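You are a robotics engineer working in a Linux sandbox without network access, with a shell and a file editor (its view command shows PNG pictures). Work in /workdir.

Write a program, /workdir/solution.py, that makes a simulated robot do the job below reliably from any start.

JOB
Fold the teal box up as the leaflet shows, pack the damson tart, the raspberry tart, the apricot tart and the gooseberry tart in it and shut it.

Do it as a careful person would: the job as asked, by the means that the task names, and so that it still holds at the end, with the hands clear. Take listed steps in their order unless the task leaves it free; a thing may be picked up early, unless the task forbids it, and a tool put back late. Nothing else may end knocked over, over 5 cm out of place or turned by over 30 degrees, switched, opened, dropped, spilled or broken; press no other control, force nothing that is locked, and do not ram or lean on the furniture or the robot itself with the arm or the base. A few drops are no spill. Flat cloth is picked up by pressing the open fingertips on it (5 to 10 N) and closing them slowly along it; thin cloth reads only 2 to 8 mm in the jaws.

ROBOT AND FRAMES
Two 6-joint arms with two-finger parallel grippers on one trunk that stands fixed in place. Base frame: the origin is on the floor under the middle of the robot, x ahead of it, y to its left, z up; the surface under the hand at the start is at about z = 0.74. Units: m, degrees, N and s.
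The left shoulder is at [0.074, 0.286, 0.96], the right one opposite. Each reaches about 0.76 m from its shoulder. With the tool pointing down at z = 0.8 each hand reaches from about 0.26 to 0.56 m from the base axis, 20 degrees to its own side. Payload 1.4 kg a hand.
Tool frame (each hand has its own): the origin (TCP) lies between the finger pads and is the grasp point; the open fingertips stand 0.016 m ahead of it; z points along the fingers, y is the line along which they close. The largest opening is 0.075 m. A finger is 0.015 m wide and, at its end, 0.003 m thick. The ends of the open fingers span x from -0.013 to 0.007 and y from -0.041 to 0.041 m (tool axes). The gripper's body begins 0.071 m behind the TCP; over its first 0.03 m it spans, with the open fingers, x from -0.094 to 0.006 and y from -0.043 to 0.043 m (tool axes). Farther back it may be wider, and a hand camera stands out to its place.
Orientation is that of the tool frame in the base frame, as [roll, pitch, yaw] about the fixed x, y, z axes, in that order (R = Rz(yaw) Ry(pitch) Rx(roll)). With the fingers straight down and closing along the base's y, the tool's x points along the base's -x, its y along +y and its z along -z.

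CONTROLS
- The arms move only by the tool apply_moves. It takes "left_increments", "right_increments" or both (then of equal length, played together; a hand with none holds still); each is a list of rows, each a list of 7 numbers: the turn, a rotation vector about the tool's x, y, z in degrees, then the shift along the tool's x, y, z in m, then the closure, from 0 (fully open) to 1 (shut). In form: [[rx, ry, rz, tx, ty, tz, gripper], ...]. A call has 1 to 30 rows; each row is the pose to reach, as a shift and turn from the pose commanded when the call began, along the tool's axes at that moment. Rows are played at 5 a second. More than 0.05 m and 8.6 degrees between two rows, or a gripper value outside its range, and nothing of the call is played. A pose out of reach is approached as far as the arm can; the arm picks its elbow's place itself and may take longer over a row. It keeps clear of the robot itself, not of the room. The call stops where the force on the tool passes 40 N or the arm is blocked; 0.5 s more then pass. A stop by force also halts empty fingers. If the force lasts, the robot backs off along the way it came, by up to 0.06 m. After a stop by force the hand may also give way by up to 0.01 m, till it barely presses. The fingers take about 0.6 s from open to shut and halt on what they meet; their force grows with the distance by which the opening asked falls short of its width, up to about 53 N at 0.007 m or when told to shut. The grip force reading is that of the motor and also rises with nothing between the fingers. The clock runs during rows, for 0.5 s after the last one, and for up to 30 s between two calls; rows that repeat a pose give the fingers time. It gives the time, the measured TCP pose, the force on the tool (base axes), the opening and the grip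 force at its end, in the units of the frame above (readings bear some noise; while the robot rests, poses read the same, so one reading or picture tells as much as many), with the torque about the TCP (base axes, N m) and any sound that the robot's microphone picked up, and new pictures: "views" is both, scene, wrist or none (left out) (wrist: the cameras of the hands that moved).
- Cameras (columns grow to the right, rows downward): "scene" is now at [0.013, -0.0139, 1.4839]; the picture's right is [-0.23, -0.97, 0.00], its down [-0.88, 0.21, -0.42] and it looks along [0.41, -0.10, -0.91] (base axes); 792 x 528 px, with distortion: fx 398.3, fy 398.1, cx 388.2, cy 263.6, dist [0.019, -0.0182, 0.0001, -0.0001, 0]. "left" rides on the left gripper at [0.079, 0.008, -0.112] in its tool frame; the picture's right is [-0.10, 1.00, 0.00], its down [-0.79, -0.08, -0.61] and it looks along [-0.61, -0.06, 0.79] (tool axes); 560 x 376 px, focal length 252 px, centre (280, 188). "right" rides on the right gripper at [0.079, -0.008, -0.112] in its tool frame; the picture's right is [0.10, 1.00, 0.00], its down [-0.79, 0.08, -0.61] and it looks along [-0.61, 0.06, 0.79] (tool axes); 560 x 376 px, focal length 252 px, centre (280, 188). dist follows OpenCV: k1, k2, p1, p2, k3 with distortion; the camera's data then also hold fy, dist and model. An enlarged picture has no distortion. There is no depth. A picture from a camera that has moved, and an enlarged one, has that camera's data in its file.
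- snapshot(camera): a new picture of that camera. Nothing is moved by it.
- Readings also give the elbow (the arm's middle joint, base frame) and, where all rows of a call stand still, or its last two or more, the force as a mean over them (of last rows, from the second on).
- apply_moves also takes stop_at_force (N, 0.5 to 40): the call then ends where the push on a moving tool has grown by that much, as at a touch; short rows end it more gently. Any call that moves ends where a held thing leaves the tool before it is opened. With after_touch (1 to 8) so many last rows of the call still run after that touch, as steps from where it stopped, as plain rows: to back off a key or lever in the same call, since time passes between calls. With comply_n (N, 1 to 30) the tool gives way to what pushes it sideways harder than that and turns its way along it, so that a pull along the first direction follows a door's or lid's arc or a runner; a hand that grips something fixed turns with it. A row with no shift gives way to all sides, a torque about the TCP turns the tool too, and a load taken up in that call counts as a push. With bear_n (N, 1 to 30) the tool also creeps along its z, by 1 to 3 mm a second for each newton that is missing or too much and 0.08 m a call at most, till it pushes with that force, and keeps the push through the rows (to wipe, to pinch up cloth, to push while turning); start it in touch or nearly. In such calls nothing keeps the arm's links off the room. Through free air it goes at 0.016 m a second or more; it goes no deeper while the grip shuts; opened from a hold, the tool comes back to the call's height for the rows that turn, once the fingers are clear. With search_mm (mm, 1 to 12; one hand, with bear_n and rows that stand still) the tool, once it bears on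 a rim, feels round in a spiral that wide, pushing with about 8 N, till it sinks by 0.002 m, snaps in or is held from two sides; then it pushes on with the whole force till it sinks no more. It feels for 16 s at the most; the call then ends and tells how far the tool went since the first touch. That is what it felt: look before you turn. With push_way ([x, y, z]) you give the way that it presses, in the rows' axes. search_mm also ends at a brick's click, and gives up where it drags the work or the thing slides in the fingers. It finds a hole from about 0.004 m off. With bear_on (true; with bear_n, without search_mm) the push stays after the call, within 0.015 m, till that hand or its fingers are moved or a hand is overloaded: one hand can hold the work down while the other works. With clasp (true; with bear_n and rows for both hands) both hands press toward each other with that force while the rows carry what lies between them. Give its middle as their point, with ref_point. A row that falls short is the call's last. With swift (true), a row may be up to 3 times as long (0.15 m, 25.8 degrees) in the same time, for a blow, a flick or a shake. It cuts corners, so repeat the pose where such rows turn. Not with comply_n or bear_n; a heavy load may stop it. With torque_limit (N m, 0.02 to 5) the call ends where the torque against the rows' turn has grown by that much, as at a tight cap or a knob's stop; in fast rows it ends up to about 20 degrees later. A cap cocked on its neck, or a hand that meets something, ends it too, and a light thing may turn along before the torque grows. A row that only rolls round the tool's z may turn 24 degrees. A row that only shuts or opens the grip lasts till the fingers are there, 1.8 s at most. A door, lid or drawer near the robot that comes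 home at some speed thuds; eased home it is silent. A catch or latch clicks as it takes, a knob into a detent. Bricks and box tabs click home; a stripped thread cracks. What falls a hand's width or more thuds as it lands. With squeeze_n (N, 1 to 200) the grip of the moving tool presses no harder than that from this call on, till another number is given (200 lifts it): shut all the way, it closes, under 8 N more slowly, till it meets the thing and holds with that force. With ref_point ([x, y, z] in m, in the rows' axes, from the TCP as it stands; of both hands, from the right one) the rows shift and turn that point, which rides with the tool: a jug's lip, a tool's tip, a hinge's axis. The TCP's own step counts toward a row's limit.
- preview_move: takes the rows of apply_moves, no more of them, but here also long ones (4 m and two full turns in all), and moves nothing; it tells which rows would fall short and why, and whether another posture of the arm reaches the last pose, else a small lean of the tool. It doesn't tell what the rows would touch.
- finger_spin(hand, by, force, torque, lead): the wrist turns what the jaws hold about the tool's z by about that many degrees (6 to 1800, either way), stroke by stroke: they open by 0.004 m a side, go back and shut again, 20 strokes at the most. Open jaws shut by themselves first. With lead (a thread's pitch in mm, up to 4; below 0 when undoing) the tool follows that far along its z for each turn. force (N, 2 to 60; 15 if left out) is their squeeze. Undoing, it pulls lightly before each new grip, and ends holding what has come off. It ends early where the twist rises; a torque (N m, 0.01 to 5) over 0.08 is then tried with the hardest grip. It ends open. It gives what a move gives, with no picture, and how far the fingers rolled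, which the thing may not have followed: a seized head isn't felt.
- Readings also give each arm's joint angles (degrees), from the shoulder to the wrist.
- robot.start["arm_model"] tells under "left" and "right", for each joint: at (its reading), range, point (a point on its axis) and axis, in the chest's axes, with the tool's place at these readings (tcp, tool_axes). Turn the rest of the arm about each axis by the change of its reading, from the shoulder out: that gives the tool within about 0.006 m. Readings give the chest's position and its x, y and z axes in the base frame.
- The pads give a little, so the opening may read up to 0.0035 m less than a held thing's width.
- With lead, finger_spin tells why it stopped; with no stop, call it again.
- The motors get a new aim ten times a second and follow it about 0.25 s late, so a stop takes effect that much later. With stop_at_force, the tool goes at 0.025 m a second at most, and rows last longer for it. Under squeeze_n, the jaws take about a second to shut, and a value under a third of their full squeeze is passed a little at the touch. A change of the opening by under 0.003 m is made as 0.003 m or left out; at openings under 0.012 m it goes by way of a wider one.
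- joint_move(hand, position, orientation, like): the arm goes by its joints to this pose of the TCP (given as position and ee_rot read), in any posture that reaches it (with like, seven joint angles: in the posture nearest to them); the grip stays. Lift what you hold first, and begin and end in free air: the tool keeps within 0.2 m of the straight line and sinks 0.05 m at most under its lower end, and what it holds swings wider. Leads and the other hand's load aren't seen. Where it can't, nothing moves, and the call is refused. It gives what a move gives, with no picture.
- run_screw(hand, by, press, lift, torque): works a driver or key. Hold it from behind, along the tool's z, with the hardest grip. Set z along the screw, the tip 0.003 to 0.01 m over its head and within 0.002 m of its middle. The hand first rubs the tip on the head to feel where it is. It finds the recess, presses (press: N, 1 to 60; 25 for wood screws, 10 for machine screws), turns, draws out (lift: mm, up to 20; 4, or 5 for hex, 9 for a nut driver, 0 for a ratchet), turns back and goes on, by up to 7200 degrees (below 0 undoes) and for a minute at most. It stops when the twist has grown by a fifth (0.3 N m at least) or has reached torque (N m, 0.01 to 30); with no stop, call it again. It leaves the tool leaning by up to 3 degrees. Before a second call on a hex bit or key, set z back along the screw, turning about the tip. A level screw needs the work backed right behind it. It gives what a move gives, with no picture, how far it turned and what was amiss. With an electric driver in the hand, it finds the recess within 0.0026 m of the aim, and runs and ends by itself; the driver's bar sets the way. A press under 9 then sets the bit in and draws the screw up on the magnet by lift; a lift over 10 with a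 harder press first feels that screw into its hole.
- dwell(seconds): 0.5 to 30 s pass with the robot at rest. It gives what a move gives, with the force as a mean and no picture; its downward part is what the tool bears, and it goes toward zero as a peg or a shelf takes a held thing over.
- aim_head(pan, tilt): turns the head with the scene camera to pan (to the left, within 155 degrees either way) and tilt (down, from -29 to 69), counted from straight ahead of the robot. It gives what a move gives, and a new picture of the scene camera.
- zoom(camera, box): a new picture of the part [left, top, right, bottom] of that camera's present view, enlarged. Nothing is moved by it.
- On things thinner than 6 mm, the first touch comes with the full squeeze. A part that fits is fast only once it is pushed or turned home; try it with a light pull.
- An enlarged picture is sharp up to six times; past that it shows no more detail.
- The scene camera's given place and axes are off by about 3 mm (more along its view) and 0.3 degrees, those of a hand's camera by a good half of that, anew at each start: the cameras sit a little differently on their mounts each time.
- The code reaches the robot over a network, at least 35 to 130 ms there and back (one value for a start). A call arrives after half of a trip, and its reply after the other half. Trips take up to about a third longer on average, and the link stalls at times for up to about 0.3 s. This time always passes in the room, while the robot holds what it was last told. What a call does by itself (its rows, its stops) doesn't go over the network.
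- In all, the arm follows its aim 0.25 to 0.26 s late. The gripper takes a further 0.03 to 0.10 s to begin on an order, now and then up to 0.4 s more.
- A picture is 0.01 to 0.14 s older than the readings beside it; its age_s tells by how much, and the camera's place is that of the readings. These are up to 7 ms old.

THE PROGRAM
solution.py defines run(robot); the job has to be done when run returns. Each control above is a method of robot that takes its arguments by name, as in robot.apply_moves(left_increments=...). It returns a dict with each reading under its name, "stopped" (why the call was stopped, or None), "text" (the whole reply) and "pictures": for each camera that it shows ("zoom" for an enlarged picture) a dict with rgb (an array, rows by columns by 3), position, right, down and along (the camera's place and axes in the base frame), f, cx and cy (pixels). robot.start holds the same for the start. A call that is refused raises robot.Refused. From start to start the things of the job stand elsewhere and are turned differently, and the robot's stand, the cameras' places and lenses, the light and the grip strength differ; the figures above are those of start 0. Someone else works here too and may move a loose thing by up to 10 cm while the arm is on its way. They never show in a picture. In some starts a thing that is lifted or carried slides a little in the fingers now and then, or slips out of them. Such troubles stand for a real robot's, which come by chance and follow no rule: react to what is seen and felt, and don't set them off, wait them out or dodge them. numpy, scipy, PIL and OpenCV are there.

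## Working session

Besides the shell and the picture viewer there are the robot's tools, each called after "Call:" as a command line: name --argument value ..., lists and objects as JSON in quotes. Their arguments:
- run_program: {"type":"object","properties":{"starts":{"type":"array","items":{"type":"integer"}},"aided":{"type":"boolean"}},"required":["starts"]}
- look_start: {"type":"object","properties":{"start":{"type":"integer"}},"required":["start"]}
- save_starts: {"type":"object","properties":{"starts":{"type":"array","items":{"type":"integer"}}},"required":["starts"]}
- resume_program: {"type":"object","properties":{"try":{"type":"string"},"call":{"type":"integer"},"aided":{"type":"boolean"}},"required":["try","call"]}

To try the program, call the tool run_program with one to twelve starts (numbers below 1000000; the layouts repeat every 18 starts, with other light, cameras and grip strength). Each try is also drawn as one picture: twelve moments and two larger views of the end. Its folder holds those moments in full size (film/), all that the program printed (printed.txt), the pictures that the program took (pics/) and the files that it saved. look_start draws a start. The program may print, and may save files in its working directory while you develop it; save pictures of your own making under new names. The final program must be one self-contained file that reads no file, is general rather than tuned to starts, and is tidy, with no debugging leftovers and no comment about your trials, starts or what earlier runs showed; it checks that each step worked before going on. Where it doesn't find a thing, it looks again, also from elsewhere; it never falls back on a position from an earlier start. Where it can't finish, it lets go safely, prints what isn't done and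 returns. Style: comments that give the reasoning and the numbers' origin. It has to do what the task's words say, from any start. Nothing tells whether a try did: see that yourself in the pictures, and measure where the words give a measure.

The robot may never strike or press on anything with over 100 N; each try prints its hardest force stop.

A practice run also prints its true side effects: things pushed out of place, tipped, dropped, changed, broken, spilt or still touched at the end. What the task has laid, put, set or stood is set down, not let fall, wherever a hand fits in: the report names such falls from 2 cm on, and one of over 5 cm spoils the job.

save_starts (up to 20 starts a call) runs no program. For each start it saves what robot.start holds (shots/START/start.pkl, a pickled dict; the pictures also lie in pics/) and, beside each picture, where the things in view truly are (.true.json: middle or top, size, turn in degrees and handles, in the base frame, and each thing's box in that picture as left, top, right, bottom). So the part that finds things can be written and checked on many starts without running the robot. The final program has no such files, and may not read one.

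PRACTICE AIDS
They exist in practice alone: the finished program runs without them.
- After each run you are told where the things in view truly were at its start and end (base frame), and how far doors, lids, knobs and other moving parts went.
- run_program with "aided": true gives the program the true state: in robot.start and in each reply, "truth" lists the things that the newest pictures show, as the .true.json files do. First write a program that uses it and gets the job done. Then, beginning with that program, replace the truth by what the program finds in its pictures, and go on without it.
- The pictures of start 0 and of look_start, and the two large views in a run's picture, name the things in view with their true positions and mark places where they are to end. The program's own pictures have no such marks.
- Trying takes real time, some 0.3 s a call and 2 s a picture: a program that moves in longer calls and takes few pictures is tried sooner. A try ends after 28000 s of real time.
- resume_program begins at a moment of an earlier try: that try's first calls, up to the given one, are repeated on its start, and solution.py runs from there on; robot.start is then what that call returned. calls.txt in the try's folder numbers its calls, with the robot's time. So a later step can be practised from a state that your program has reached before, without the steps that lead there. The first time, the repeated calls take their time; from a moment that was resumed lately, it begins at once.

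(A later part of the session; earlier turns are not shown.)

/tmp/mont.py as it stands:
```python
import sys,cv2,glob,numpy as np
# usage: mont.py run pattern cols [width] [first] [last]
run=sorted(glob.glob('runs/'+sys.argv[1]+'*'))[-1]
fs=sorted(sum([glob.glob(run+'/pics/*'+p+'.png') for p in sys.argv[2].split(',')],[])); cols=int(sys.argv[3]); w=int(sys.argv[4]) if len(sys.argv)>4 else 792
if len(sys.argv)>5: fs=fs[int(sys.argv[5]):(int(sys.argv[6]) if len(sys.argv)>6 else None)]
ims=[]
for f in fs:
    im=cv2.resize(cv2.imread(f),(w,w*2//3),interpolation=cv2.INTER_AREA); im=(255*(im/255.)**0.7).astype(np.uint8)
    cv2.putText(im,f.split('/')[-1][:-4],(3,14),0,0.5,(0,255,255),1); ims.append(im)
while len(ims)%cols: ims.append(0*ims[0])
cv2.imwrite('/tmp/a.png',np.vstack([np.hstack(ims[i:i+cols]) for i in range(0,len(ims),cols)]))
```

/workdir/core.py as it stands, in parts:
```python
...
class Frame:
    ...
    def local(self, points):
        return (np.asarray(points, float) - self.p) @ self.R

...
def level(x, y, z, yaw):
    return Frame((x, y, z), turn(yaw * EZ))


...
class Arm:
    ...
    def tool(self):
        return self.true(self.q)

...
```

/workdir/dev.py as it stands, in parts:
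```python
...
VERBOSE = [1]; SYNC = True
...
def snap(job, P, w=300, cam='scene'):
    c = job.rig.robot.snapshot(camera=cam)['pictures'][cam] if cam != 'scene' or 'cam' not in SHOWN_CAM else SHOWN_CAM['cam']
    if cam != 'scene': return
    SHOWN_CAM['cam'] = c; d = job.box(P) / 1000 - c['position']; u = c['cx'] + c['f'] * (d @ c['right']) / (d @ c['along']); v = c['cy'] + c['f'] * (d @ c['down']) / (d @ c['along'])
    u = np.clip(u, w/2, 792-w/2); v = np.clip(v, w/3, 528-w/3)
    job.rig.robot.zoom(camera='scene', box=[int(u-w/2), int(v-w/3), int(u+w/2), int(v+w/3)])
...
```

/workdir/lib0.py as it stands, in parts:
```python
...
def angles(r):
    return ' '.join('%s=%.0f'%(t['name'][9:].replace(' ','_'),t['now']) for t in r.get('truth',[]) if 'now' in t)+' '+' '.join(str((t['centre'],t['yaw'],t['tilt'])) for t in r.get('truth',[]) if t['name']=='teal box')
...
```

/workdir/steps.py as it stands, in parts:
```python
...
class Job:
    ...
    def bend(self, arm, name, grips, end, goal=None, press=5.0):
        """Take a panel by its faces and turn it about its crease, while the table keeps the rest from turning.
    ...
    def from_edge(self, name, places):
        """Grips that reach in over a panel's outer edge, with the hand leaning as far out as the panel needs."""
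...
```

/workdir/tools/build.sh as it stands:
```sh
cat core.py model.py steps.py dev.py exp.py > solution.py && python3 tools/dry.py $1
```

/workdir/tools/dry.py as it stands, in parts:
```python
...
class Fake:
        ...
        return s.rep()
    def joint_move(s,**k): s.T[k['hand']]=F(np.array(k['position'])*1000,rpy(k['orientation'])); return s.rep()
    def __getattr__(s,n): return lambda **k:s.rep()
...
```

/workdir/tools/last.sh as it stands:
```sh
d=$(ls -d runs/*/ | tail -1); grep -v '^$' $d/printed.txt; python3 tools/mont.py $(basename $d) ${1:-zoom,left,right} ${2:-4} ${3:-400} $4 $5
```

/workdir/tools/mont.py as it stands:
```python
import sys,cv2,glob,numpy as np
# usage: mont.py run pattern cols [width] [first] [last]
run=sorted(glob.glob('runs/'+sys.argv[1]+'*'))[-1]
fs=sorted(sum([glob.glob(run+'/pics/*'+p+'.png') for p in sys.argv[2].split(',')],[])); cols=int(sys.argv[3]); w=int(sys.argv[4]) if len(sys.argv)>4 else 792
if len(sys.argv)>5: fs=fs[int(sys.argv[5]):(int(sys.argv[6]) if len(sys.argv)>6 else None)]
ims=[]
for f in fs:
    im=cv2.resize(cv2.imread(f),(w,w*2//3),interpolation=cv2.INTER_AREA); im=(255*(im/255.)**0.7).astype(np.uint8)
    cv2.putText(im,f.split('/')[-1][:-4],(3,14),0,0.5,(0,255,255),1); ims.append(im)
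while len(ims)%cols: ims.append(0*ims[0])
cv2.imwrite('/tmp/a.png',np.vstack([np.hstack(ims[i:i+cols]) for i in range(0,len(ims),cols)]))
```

Call:
resume_program --try "045_start2" --call 154 --aided true

```text
start 2: the program ran to its end; ended at 527 s after 38 calls; force stops 0; side effects: none; picture: runs/046_start2/film.png
truly, at the start (base frame, m): teal box middle [0.435, 0.058, 0.741], turned 6.0 degrees; damson tart middle [0.435, -0.321, 0.761], turned -39.0 degrees; teal box inside top [0.435, 0.06, 0.743], turned 6.0 degrees; raspberry tart middle [0.501, -0.374, 0.761], turned -16.0 degrees; apricot tart middle [0.492, -0.251, 0.761], turned 7.0 degrees; gooseberry tart middle [0.557, -0.304, 0.761], turned 30.0 degrees; teal box left side middle [0.33, 0.048, 0.741], turned to 0.0 degrees (shut 90.0, open 0.0); teal box left front ear middle [0.341, -0.064, 0.741], turned to -0.0 degrees (shut 90.0, open 0.0); teal box left back ear middle [0.319, 0.158, 0.741], turned to 0.0 degrees (shut 90.0, open 0.0); teal box front wall middle [0.446, -0.052, 0.741], turned to -0.0 degrees (shut 90.0, open 0.0); teal box back wall middle [0.424, 0.169, 0.741], turned to -0.0 degrees (shut 90.0, open 0.0); cooling board middle [0.496, -0.312, 0.746], turned -39.0 degrees; teal box wall top middle [0.448, -0.079, 0.741], turned to -0.0 degrees (shut 90.0, open 0.0); teal box inner wall middle [0.451, -0.106, 0.741], turned to 0.0 degrees (shut 90.0, open 0.0); teal box left lid wing middle [0.319, 0.268, 0.741], turned to 0.0 degrees (shut 90.0, open 0.0); teal box right side middle [0.54, 0.069, 0.741], turned to 0.0 degrees (shut 90.0, open 0.0)
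truly, at the end (base frame, m): teal box middle [0.348, 0.202, 0.741], turned 12.0 degrees; damson tart middle [0.435, -0.321, 0.761], turned -39.0 degrees; teal box inside top [0.347, 0.204, 0.743], turned 12.0 degrees; raspberry tart middle [0.501, -0.374, 0.761], turned -16.0 degrees; apricot tart middle [0.492, -0.251, 0.761], turned 7.0 degrees; gooseberry tart middle [0.557, -0.304, 0.761], turned 30.0 degrees; teal box left lid wing middle [0.213, 0.377, 0.813], turned to 17.2 degrees (shut 90.0, open 0.0); teal box lid flap middle [0.288, 0.483, 0.855], turned to 0.1 degrees (shut 90.0, open 0.0); teal box lid middle [0.306, 0.396, 0.807], turned to -3.0 degrees (shut 90.0, open 0.0); teal box left back ear middle [0.277, 0.273, 0.766], turned to 88.2 degrees (shut 90.0, open 0.0); teal box back wall middle [0.325, 0.307, 0.754], turned to 32.0 degrees (shut 90.0, open 0.0); teal box right lid wing middle [0.384, 0.407, 0.824], turned to 86.2 degrees (shut 90.0, open 0.0); teal box left side middle [0.268, 0.185, 0.766], turned to 89.4 degrees (shut 90.0, open 0.0); teal box right back ear middle [0.383, 0.297, 0.766], turned to 84.7 degrees (shut 90.0, open 0.0); teal box right side middle [0.427, 0.219, 0.766], turned to 89.6 degrees (shut 90.0, open 0.0); teal box wall top middle [0.365, 0.12, 0.79], turned to 83.7 degrees (shut 90.0, open 0.0)
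truly, parts that move: teal box left side turns from 90 (shut) to 0 (open) degrees: 0 at the start, 0 to 89.5 on the way, 89.4 at the end; teal box left front ear turns from 90 (shut) to 0 (open) degrees: -0 at the start, -0 to -0 on the way, -0 at the end; teal box left back ear turns from 90 (shut) to 0 (open) degrees: 0 at the start, 0 to 88.6 on the way, 88.2 at the end; teal box front wall turns from 90 (shut) to 0 (open) degrees: -0 at the start, -0 to 90.5 on the way, 89.4 at the end; teal box back wall turns from 90 (shut) to 0 (open) degrees: -0 at the start, -0.1 to 76.6 on the way, 32 at the end; teal box wall top turns from 90 (shut) to 0 (open) degrees: -0 at the start, -0 to 86.9 on the way, 83.7 at the end; teal box inner wall turns from 90 (shut) to 0 (open) degrees: 0 at the start, 0 to 95.9 on the way, 95.3 at the end; teal box left lid wing turns from 90 (shut) to 0 (open) degrees: 0 at the start, 0 to 42.5 on the way, 17.2 at the end
#plan cost 0.0 room 8.0
#plan cost 4.9 room 0.5
#wingR  t456 box 347.7 201.9 y12.0 t0 | 
#plan cost 4.4 room 0.5
#wingL  t484 box 347.7 201.9 y12.0 t0 | 
#wings  t505 box 347.8 202.0 y12.1 t0 | 
#plan cost 2.5 room 7.3
#flap  t526 box 347.6 202.0 y12.0 t0 | 
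END t526 box 347.6 202.0 y12.0 t0 | front=89.5 top=83.7 inner=95.3 back=32.0 lid=-3.0 sideR=89.6 fearR=90.0 bearR=84.7 wingR=86.2 sideL=89.4 fearL=90.0 bearL=88.2 wingL=17.2
```

```bash
cd /workdir; sed -n '155,195p' runs/046_start2/calls.txt | awk '{printf "%s:%s:%s ", $1,$2,substr($4,1,2)}'
cat > exp.py <<'E'
def main(job):
    job.box=level(348,202,740,12); job.angles.update(sideL=89,sideR=88.5,fearL=90,fearR=90,front=89.5,top=86,inner=93,bearR=85,bearL=88,wingL=17,wingR=86,back=32,lid=-3); job.look(); rig=job.rig
    jaws=rig.jaws
    def j(arm,o,**k):
        if o==0: rig.robot.snapshot(camera='left'); snap(job,job.box.local(arm.tool.p),200)
        jaws(arm,o,**k)
        if o==0: rig.robot.snapshot(camera='left'); snap(job,job.box.local(arm.tool.p),200)
    rig.jaws=j
    job.bend(job.left,'flap',job.from_edge('flap',[(0,0),(1,-40),(1,40)]),148)
E
sh tools/build.sh
```

```text
155:416.3:jo 156:417.1:jo 157:423.4:ap 158:425.6:ap 159:432.9:ap 160:435.2:ap 161:437.9:ap 162:442.6:ap 163:450.2:dw 164:453.3:ap 165:454.5:ap 166:455.6:ap 167:462.1:ap 168:462.9:ap 169:463.8:ap 170:466.5:ap 171:471.1:ap 172:478.8:dw 173:481.9:ap 174:483.1:ap 175:484.4:ap 176:485.7:ap 177:492.4:ap 178:495.8:ap 179:502.5:ap 180:503.7:ap 181:504.8:ai 182:508.7:ap 183:509.6:ap 184:511.4:ap 185:512.3:ap 186:513.1:ap 187:520.7:dw 188:522.2:ap 189:523.6:ap 190:524.5:ap 191:525.4:ap 192:526.5:ai #plan cost 2.5 room 7.3
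END t19 box 348.0 202.0 y12.0 t0 | front=89.5 top=86.0 inner=93.0 back=32.0 lid=-3.0 sideR=88.5 fearR=90.0 bearR=85.0 wingR=86.0 sideL=89.0 fearL=90.0 bearL=88.0 wingL=17.0
```

Call:
resume_program --try "046_start2" --call 181 --aided true

```text
start 2: the program ran to its end; ended at 541 s after 17 calls; force stops 0; side effects: none; picture: runs/047_start2/film.png
truly, at the start (base frame, m): teal box middle [0.435, 0.058, 0.741], turned 6.0 degrees; damson tart middle [0.435, -0.321, 0.761], turned -39.0 degrees; teal box inside top [0.435, 0.06, 0.743], turned 6.0 degrees; raspberry tart middle [0.501, -0.374, 0.761], turned -16.0 degrees; apricot tart middle [0.492, -0.251, 0.761], turned 7.0 degrees; gooseberry tart middle [0.557, -0.304, 0.761], turned 30.0 degrees; teal box left side middle [0.33, 0.048, 0.741], turned to 0.0 degrees (shut 90.0, open 0.0); teal box left front ear middle [0.341, -0.064, 0.741], turned to -0.0 degrees (shut 90.0, open 0.0); teal box left back ear middle [0.319, 0.158, 0.741], turned to 0.0 degrees (shut 90.0, open 0.0); teal box front wall middle [0.446, -0.052, 0.741], turned to -0.0 degrees (shut 90.0, open 0.0); teal box back wall middle [0.424, 0.169, 0.741], turned to -0.0 degrees (shut 90.0, open 0.0); cooling board middle [0.496, -0.312, 0.746], turned -39.0 degrees; teal box wall top middle [0.448, -0.079, 0.741], turned to -0.0 degrees (shut 90.0, open 0.0); teal box inner wall middle [0.451, -0.106, 0.741], turned to 0.0 degrees (shut 90.0, open 0.0); teal box left lid wing middle [0.319, 0.268, 0.741], turned to 0.0 degrees (shut 90.0, open 0.0); teal box right side middle [0.54, 0.069, 0.741], turned to 0.0 degrees (shut 90.0, open 0.0)
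truly, at the end (base frame, m): teal box middle [0.332, 0.274, 0.741], turned 12.0 degrees; damson tart middle [0.435, -0.321, 0.761], turned -39.0 degrees; teal box inside top [0.331, 0.275, 0.743], turned 12.0 degrees; raspberry tart middle [0.501, -0.374, 0.761], turned -16.0 degrees; apricot tart middle [0.492, -0.251, 0.761], turned 7.0 degrees; gooseberry tart middle [0.557, -0.304, 0.761], turned 30.0 degrees; teal box lid flap middle [0.275, 0.544, 0.862], turned to 47.6 degrees (shut 90.0, open 0.0); teal box lid middle [0.29, 0.469, 0.804], turned to -1.6 degrees (shut 90.0, open 0.0); teal box left lid wing middle [0.198, 0.45, 0.81], turned to 17.2 degrees (shut 90.0, open 0.0); teal box right lid wing middle [0.368, 0.48, 0.822], turned to 86.2 degrees (shut 90.0, open 0.0); teal box back wall middle [0.309, 0.379, 0.754], turned to 29.9 degrees (shut 90.0, open 0.0); teal box left back ear middle [0.261, 0.345, 0.766], turned to 88.2 degrees (shut 90.0, open 0.0); teal box right back ear middle [0.368, 0.369, 0.766], turned to 84.5 degrees (shut 90.0, open 0.0); teal box left side middle [0.252, 0.257, 0.766], turned to 89.4 degrees (shut 90.0, open 0.0); teal box right side middle [0.412, 0.291, 0.766], turned to 89.6 degrees (shut 90.0, open 0.0); teal box wall top middle [0.349, 0.192, 0.79], turned to 83.7 degrees (shut 90.0, open 0.0)
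truly, parts that move: teal box left side turns from 90 (shut) to 0 (open) degrees: 0 at the start, 0 to 89.5 on the way, 89.4 at the end; teal box left front ear turns from 90 (shut) to 0 (open) degrees: -0 at the start, -0 to -0 on the way, -0 at the end; teal box left back ear turns from 90 (shut) to 0 (open) degrees: 0 at the start, 0 to 88.2 on the way, 88.2 at the end; teal box front wall turns from 90 (shut) to 0 (open) degrees: -0 at the start, -0 to 90.5 on the way, 89.4 at the end; teal box back wall turns from 90 (shut) to 0 (open) degrees: -0 at the start, -0 to 32.3 on the way, 29.9 at the end; teal box wall top turns from 90 (shut) to 0 (open) degrees: -0 at the start, -0 to 83.7 on the way, 83.7 at the end; teal box inner wall turns from 90 (shut) to 0 (open) degrees: 0 at the start, 0 to 0 on the way, 0 at the end; teal box left lid wing turns from 90 (shut) to 0 (open) degrees: 0 at the start, 0 to 17.2 on the way, 17.2 at the end
312.2 134.4] e [-1.1 -1.  -0.2] F [-1. -3.  0.] o27.2 g0  
bend:l t518 box 347.6 202.0 y12.0 t0 |  | at [ -1.5 288.  112.2] e [-1.4  0.4 -1.7] F [-1. -0.  0.] o12.2 g0  
j:l t520 box 346.1 201.7 y11.7 t0 | back=30.1 lid=-1.3 flap=9.3 | at [ -1.7 287.4 113.1] e [-1.5 -0.2 -0.8] F [-0. -1. -0.] o2.2 g31  
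bend:l t527 box 345.2 192.0 y11.8 t29 | back=28.7 lid=0.3 flap=102.8 | at [  0.5 298.4  20. ] e [-2.5  7.3  5.9] F [ 1.  3. -1.] o2.2 g32  
bend:l t538 box 332.0 273.4 y11.9 t1 | back=30.0 lid=-1.6 flap=44.1 | at [  1.6 281.4 121.1] e [ 1.8 92.3 -2.3] F [ 2.  4. -0.] o2.2 g32  
j:l t540 box 331.9 273.7 y12.0 t0 | flap=47.6 | at [  1.6 280.7 120.9] e [ 1.4 91.9 -2.5] F [-0.  0. -0.] o40.3 g0  
bend:l t541 box 331.9 273.7 y12.0 t0 |  | at [-11.9 286.4 153.3] e [ -0.1 111.4   0. ] F [ 0. -0. -2.] o40.3 g0  
END t541 box 331.9 273.7 y12.0 t0 | front=89.5 top=83.7 inner=93.0 back=29.9 lid=-1.6 flap=47.6 sideR=89.6 fearR=90.0 bearR=84.5 wingR=86.2 sideL=89.4 fearL=90.0 bearL=88.2 wingL=17.2
```

```bash
cd /workdir; sh tools/last.sh zoom,left 2 500 | cut -c1-250
```

```text
#plan cost 2.5 room 7.3
go:l t515 box 347.6 202.0 y12.0 t0 |  | at [-13.2 312.2 134.4] e [-1.1 -1.  -0.2] F [-1. -3.  0.] o27.2 g0  
bend:l t518 box 347.6 202.0 y12.0 t0 |  | at [ -1.5 288.  112.2] e [-1.4  0.4 -1.7] F [-1. -0.  0.] o12.2 g0  
j:l t520 box 346.1 201.7 y11.7 t0 | back=30.1 lid=-1.3 flap=9.3 | at [ -1.7 287.4 113.1] e [-1.5 -0.2 -0.8] F [-0. -1. -0.] o2.2 g31  
bend:l t527 box 345.2 192.0 y11.8 t29 | back=28.7 lid=0.3 flap=102.8 | at [  0.5 298.4  20. ] e [-2.5  7.3  5.9] F [ 1.  3. -1.] o2.2 g32  
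bend:l t538 box 332.0 273.4 y11.9 t1 | back=30.0 lid=-1.6 flap=44.1 | at [  1.6 281.4 121.1] e [ 1.8 92.3 -2.3] F [ 2.  4. -0.] o2.2 g32  
j:l t540 box 331.9 273.7 y12.0 t0 | flap=47.6 | at [  1.6 280.7 120.9] e [ 1.4 91.9 -2.5] F [-0.  0. -0.] o40.3 g0  
bend:l t541 box 331.9 273.7 y12.0 t0 |  | at [-11.9 286.4 153.3] e [ -0.1 111.4   0. ] F [ 0. -0. -2.] o40.3 g0  
END t541 box 331.9 273.7 y12.0 t0 | front=89.5 top=83.7 inner=93.0 back=29.9 lid=-1.6 flap=47.6 sideR=89.6 fearR=90.0 bearR=84.5 wingR=86.2 sideL=89.4 fearL=90.0 bearL=88.2 wingL=17.2
```

View /tmp/a.png

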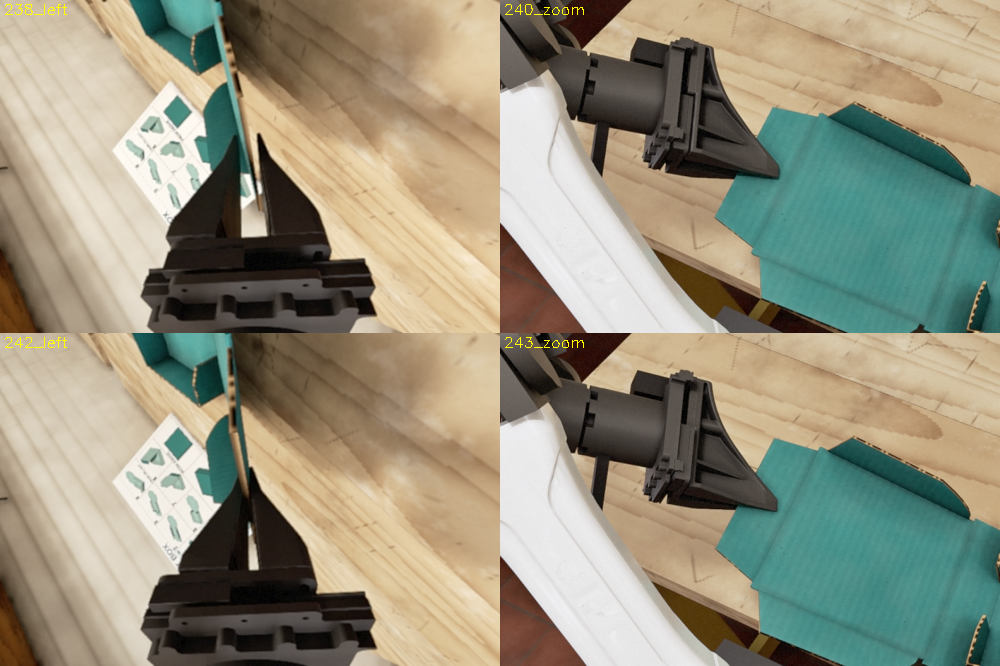

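```bash
cd /workdir; cat > exp.py <<'E'
def main(job):
    job.box=level(348,202,740,12); job.angles.update(sideL=89,sideR=88.5,fearL=90,fearR=90,front=89.5,top=86,inner=93,bearR=85,bearL=88,wingL=17,wingR=86,back=32,lid=-3); job.look(); rig=job.rig
    VERBOSE[0]=0; am=rig.robot.apply_moves; n=[0]
    class R:
        def __getattr__(s,k): return getattr(robot,k)
        def apply_moves(s,**k):
            p=robot.preview_move(left_increments=k['left_increments'])
            r=robot.apply_moves(**k)
            if len(k['left_increments'])>12: print('PRE',{a:b for a,b in p.items() if a!='pictures'} if not n[0] else p['text'][:500]); n[0]+=1; print('GOT',r['text'].split('clock')[0][:400],r['left_joint angles'])
            return r
    robot=rig.robot; rig.robot=R()
    job.bend(job.left,'flap',job.from_edge('flap',[(0,0),(1,-40),(1,40)]),148)
E
sed -i "s/    def joint_move(s/    def preview_move(s,**k): return {'text':''}\n    def joint_move(s/" tools/dry.py; sh tools/build.sh
```

```text
#plan cost 2.5 room 7.3
END t19 box 348.0 202.0 y12.0 t0 | front=89.5 top=86.0 inner=93.0 back=32.0 lid=-3.0 flap=85.8 sideR=88.5 fearR=90.0 bearR=85.0 wingR=86.0 sideL=89.0 fearL=90.0 bearL=88.0 wingL=17.0
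```

Call:
resume_program --try "046_start2" --call 181 --aided true

```text
start 2: the program ran to its end; ended at 541 s after 21 calls; force stops 0; side effects: none; picture: runs/048_start2/film.png
truly, at the start (base frame, m): teal box middle [0.435, 0.058, 0.741], turned 6.0 degrees; damson tart middle [0.435, -0.321, 0.761], turned -39.0 degrees; teal box inside top [0.435, 0.06, 0.743], turned 6.0 degrees; raspberry tart middle [0.501, -0.374, 0.761], turned -16.0 degrees; apricot tart middle [0.492, -0.251, 0.761], turned 7.0 degrees; gooseberry tart middle [0.557, -0.304, 0.761], turned 30.0 degrees; teal box left side middle [0.33, 0.048, 0.741], turned to 0.0 degrees (shut 90.0, open 0.0); teal box left front ear middle [0.341, -0.064, 0.741], turned to -0.0 degrees (shut 90.0, open 0.0); teal box left back ear middle [0.319, 0.158, 0.741], turned to 0.0 degrees (shut 90.0, open 0.0); teal box front wall middle [0.446, -0.052, 0.741], turned to -0.0 degrees (shut 90.0, open 0.0); teal box back wall middle [0.424, 0.169, 0.741], turned to -0.0 degrees (shut 90.0, open 0.0); cooling board middle [0.496, -0.312, 0.746], turned -39.0 degrees; teal box wall top middle [0.448, -0.079, 0.741], turned to -0.0 degrees (shut 90.0, open 0.0); teal box inner wall middle [0.451, -0.106, 0.741], turned to 0.0 degrees (shut 90.0, open 0.0); teal box left lid wing middle [0.319, 0.268, 0.741], turned to 0.0 degrees (shut 90.0, open 0.0); teal box right side middle [0.54, 0.069, 0.741], turned to 0.0 degrees (shut 90.0, open 0.0)
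truly, at the end (base frame, m): teal box middle [0.333, 0.274, 0.741], turned 12.0 degrees; damson tart middle [0.435, -0.321, 0.761], turned -39.0 degrees; teal box inside top [0.332, 0.275, 0.743], turned 12.0 degrees; raspberry tart middle [0.501, -0.374, 0.761], turned -16.0 degrees; apricot tart middle [0.492, -0.251, 0.761], turned 7.0 degrees; gooseberry tart middle [0.557, -0.304, 0.761], turned 30.0 degrees; teal box lid flap middle [0.275, 0.544, 0.861], turned to 47.5 degrees (shut 90.0, open 0.0); teal box lid middle [0.291, 0.47, 0.804], turned to -1.6 degrees (shut 90.0, open 0.0); teal box left lid wing middle [0.198, 0.45, 0.81], turned to 17.2 degrees (shut 90.0, open 0.0); teal box right lid wing middle [0.369, 0.48, 0.822], turned to 86.2 degrees (shut 90.0, open 0.0); teal box back wall middle [0.31, 0.379, 0.754], turned to 29.8 degrees (shut 90.0, open 0.0); teal box left back ear middle [0.262, 0.345, 0.766], turned to 88.1 degrees (shut 90.0, open 0.0); teal box right back ear middle [0.369, 0.369, 0.766], turned to 84.5 degrees (shut 90.0, open 0.0); teal box left side middle [0.253, 0.257, 0.766], turned to 89.4 degrees (shut 90.0, open 0.0); teal box right side middle [0.413, 0.291, 0.766], turned to 89.6 degrees (shut 90.0, open 0.0); teal box wall top middle [0.35, 0.192, 0.79], turned to 83.7 degrees (shut 90.0, open 0.0)
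truly, parts that move: teal box left side turns from 90 (shut) to 0 (open) degrees: 0 at the start, 0 to 89.4 on the way, 89.4 at the end; teal box left front ear turns from 90 (shut) to 0 (open) degrees: -0 at the start, -0 to -0 on the way, -0 at the end; teal box left back ear turns from 90 (shut) to 0 (open) degrees: 0 at the start, 0 to 88.2 on the way, 88.1 at the end; teal box front wall turns from 90 (shut) to 0 (open) degrees: -0 at the start, -0 to -0 on the way, -0 at the end; teal box back wall turns from 90 (shut) to 0 (open) degrees: -0 at the start, -0 to 32 on the way, 29.8 at the end; teal box wall top turns from 90 (shut) to 0 (open) degrees: -0 at the start, -0 to 83.7 on the way, 83.7 at the end; teal box inner wall turns from 90 (shut) to 0 (open) degrees: 0 at the start, 0 to 0 on the way, 0 at the end; teal box left lid wing turns from 90 (shut) to 0 (open) degrees: 0 at the start, 0 to 17.2 on the way, 17.2 at the end
, 'centre': [0.325, 0.307, 0.754], 'moves': 'turns', 'axis': [0.98, 0.21, 0.0], 'pivot': [0.33, 0.287, 0.741], 'now': 32.0, 'shut_open': [90.0, 0.0]}, {'name': 'teal box right lid wing', 'centre': [0.384, 0.407, 0.824], 'handles': [[0.384, 0.41, 0.841]], 'moves': 'turns', 'axis': [0.18, -0.86, -0.48], 'pivot': [0.381, 0.412, 0.807], 'now': 86.2, 'shut_open': [90.0, 0.0]}]}
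GOT  [-71.7, 34.8, 0.0, 93.9, 80.3, 45.1, -56.7]
PRE left hand would fall short: row 26, 27, 28, 29, 30 (row 26: the arm would meet the robot's body; short by 0.003 m and 3.0 degrees; no clear posture reaches the last pose from here; it does with the tool turned by [-12.0, 9.0, 3.0] degrees about the base axes)
GOT  [-34.1, 12.4, 0.0, 147.9, -6.6, 93.2, -26.4]
PRE every row is in reach
GOT  [-59.4, 19.4, 0.0, 106.9, 49.1, 63.2, -43.6]
END t541 box 332.9 273.8 y12.0 t0 | front=89.5 top=83.7 inner=93.0 back=29.8 lid=-1.6 flap=47.5 sideR=89.6 fearR=90.0 bearR=84.5 wingR=86.2 sideL=89.4 fearL=90.0 bearL=88.1 wingL=17.2
```

```bash
cd /workdir; d=$(ls -d runs/*/ | tail -1); grep -v '^$' $d/printed.txt | cut -c1-700 | head -8
```

```text
#plan cost 2.5 room 7.3
PRE {'stopped': None, 'text': 'every row is in reach', 'every row is in reach': '', 'truth': [{'name': 'teal box', 'centre': [0.348, 0.202, 0.741], 'size': [0.163, 0.173, 0.003], 'yaw': 12.0, 'tilt': 0, 'foot_top_z': [0.74, 0.743]}, {'name': 'damson tart', 'centre': [0.435, -0.321, 0.761], 'size': [0.052, 0.051, 0.018], 'yaw': -39.0, 'tilt': 0, 'foot_top_z': [0.752, 0.77]}, {'name': 'teal box inside', 'top': [0.347, 0.204, 0.743], 'size': [0.136, 0.136], 'yaw': 12.0}, {'name': 'raspberry tart', 'centre': [0.501, -0.374, 0.761], 'size': [0.052, 0.051, 0.018], 'yaw': -16.0, 'tilt': 0, 'foot_top_z': [0.752, 0.77]}, {'name': 'apricot tart', 'centre': [0.492, -0.251, 0.761], 'size': [0.052, 0.051
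GOT  [-71.7, 34.8, 0.0, 93.9, 80.3, 45.1, -56.7]
PRE left hand would fall short: row 26, 27, 28, 29, 30 (row 26: the arm would meet the robot's body; short by 0.003 m and 3.0 degrees; no clear posture reaches the last pose from here; it does with the tool turned by [-12.0, 9.0, 3.0] degrees about the base axes)
GOT  [-34.1, 12.4, 0.0, 147.9, -6.6, 93.2, -26.4]
PRE every row is in reach
GOT  [-59.4, 19.4, 0.0, 106.9, 49.1, 63.2, -43.6]
END t541 box 332.9 273.8 y12.0 t0 | front=89.5 top=83.7 inner=93.0 back=29.8 lid=-1.6 flap=47.5 sideR=89.6 fearR=90.0 bearR=84.5 wingR=86.2 sideL=89.4 fearL=90.0 bearL=88.1 wingL=17.2
```

```bash
cd /workdir && ls && wc -l *.py tools/*
```

```text
core.py
dev.py
exp.py
exp0.py
exp_lift.py
exp_pinch.py
lib0.py
lib1.py
log.pkl
model.py
pics
runs
shots
solution.py
start0
steps.py
tools
vis.py
   375 core.py
    80 dev.py
    12 exp.py
    15 exp0.py
    16 exp_lift.py
    38 exp_pinch.py
    84 lib0.py
    71 lib1.py
   101 model.py
   860 solution.py
   292 steps.py
    50 vis.py
     1 tools/build.sh
    32 tools/dry.py
    45 tools/fingerfit0.py
    46 tools/flat.py
     1 tools/last.sh
    11 tools/mont.py
    15 tools/rect.py
    13 tools/util.py
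  2158 total
```

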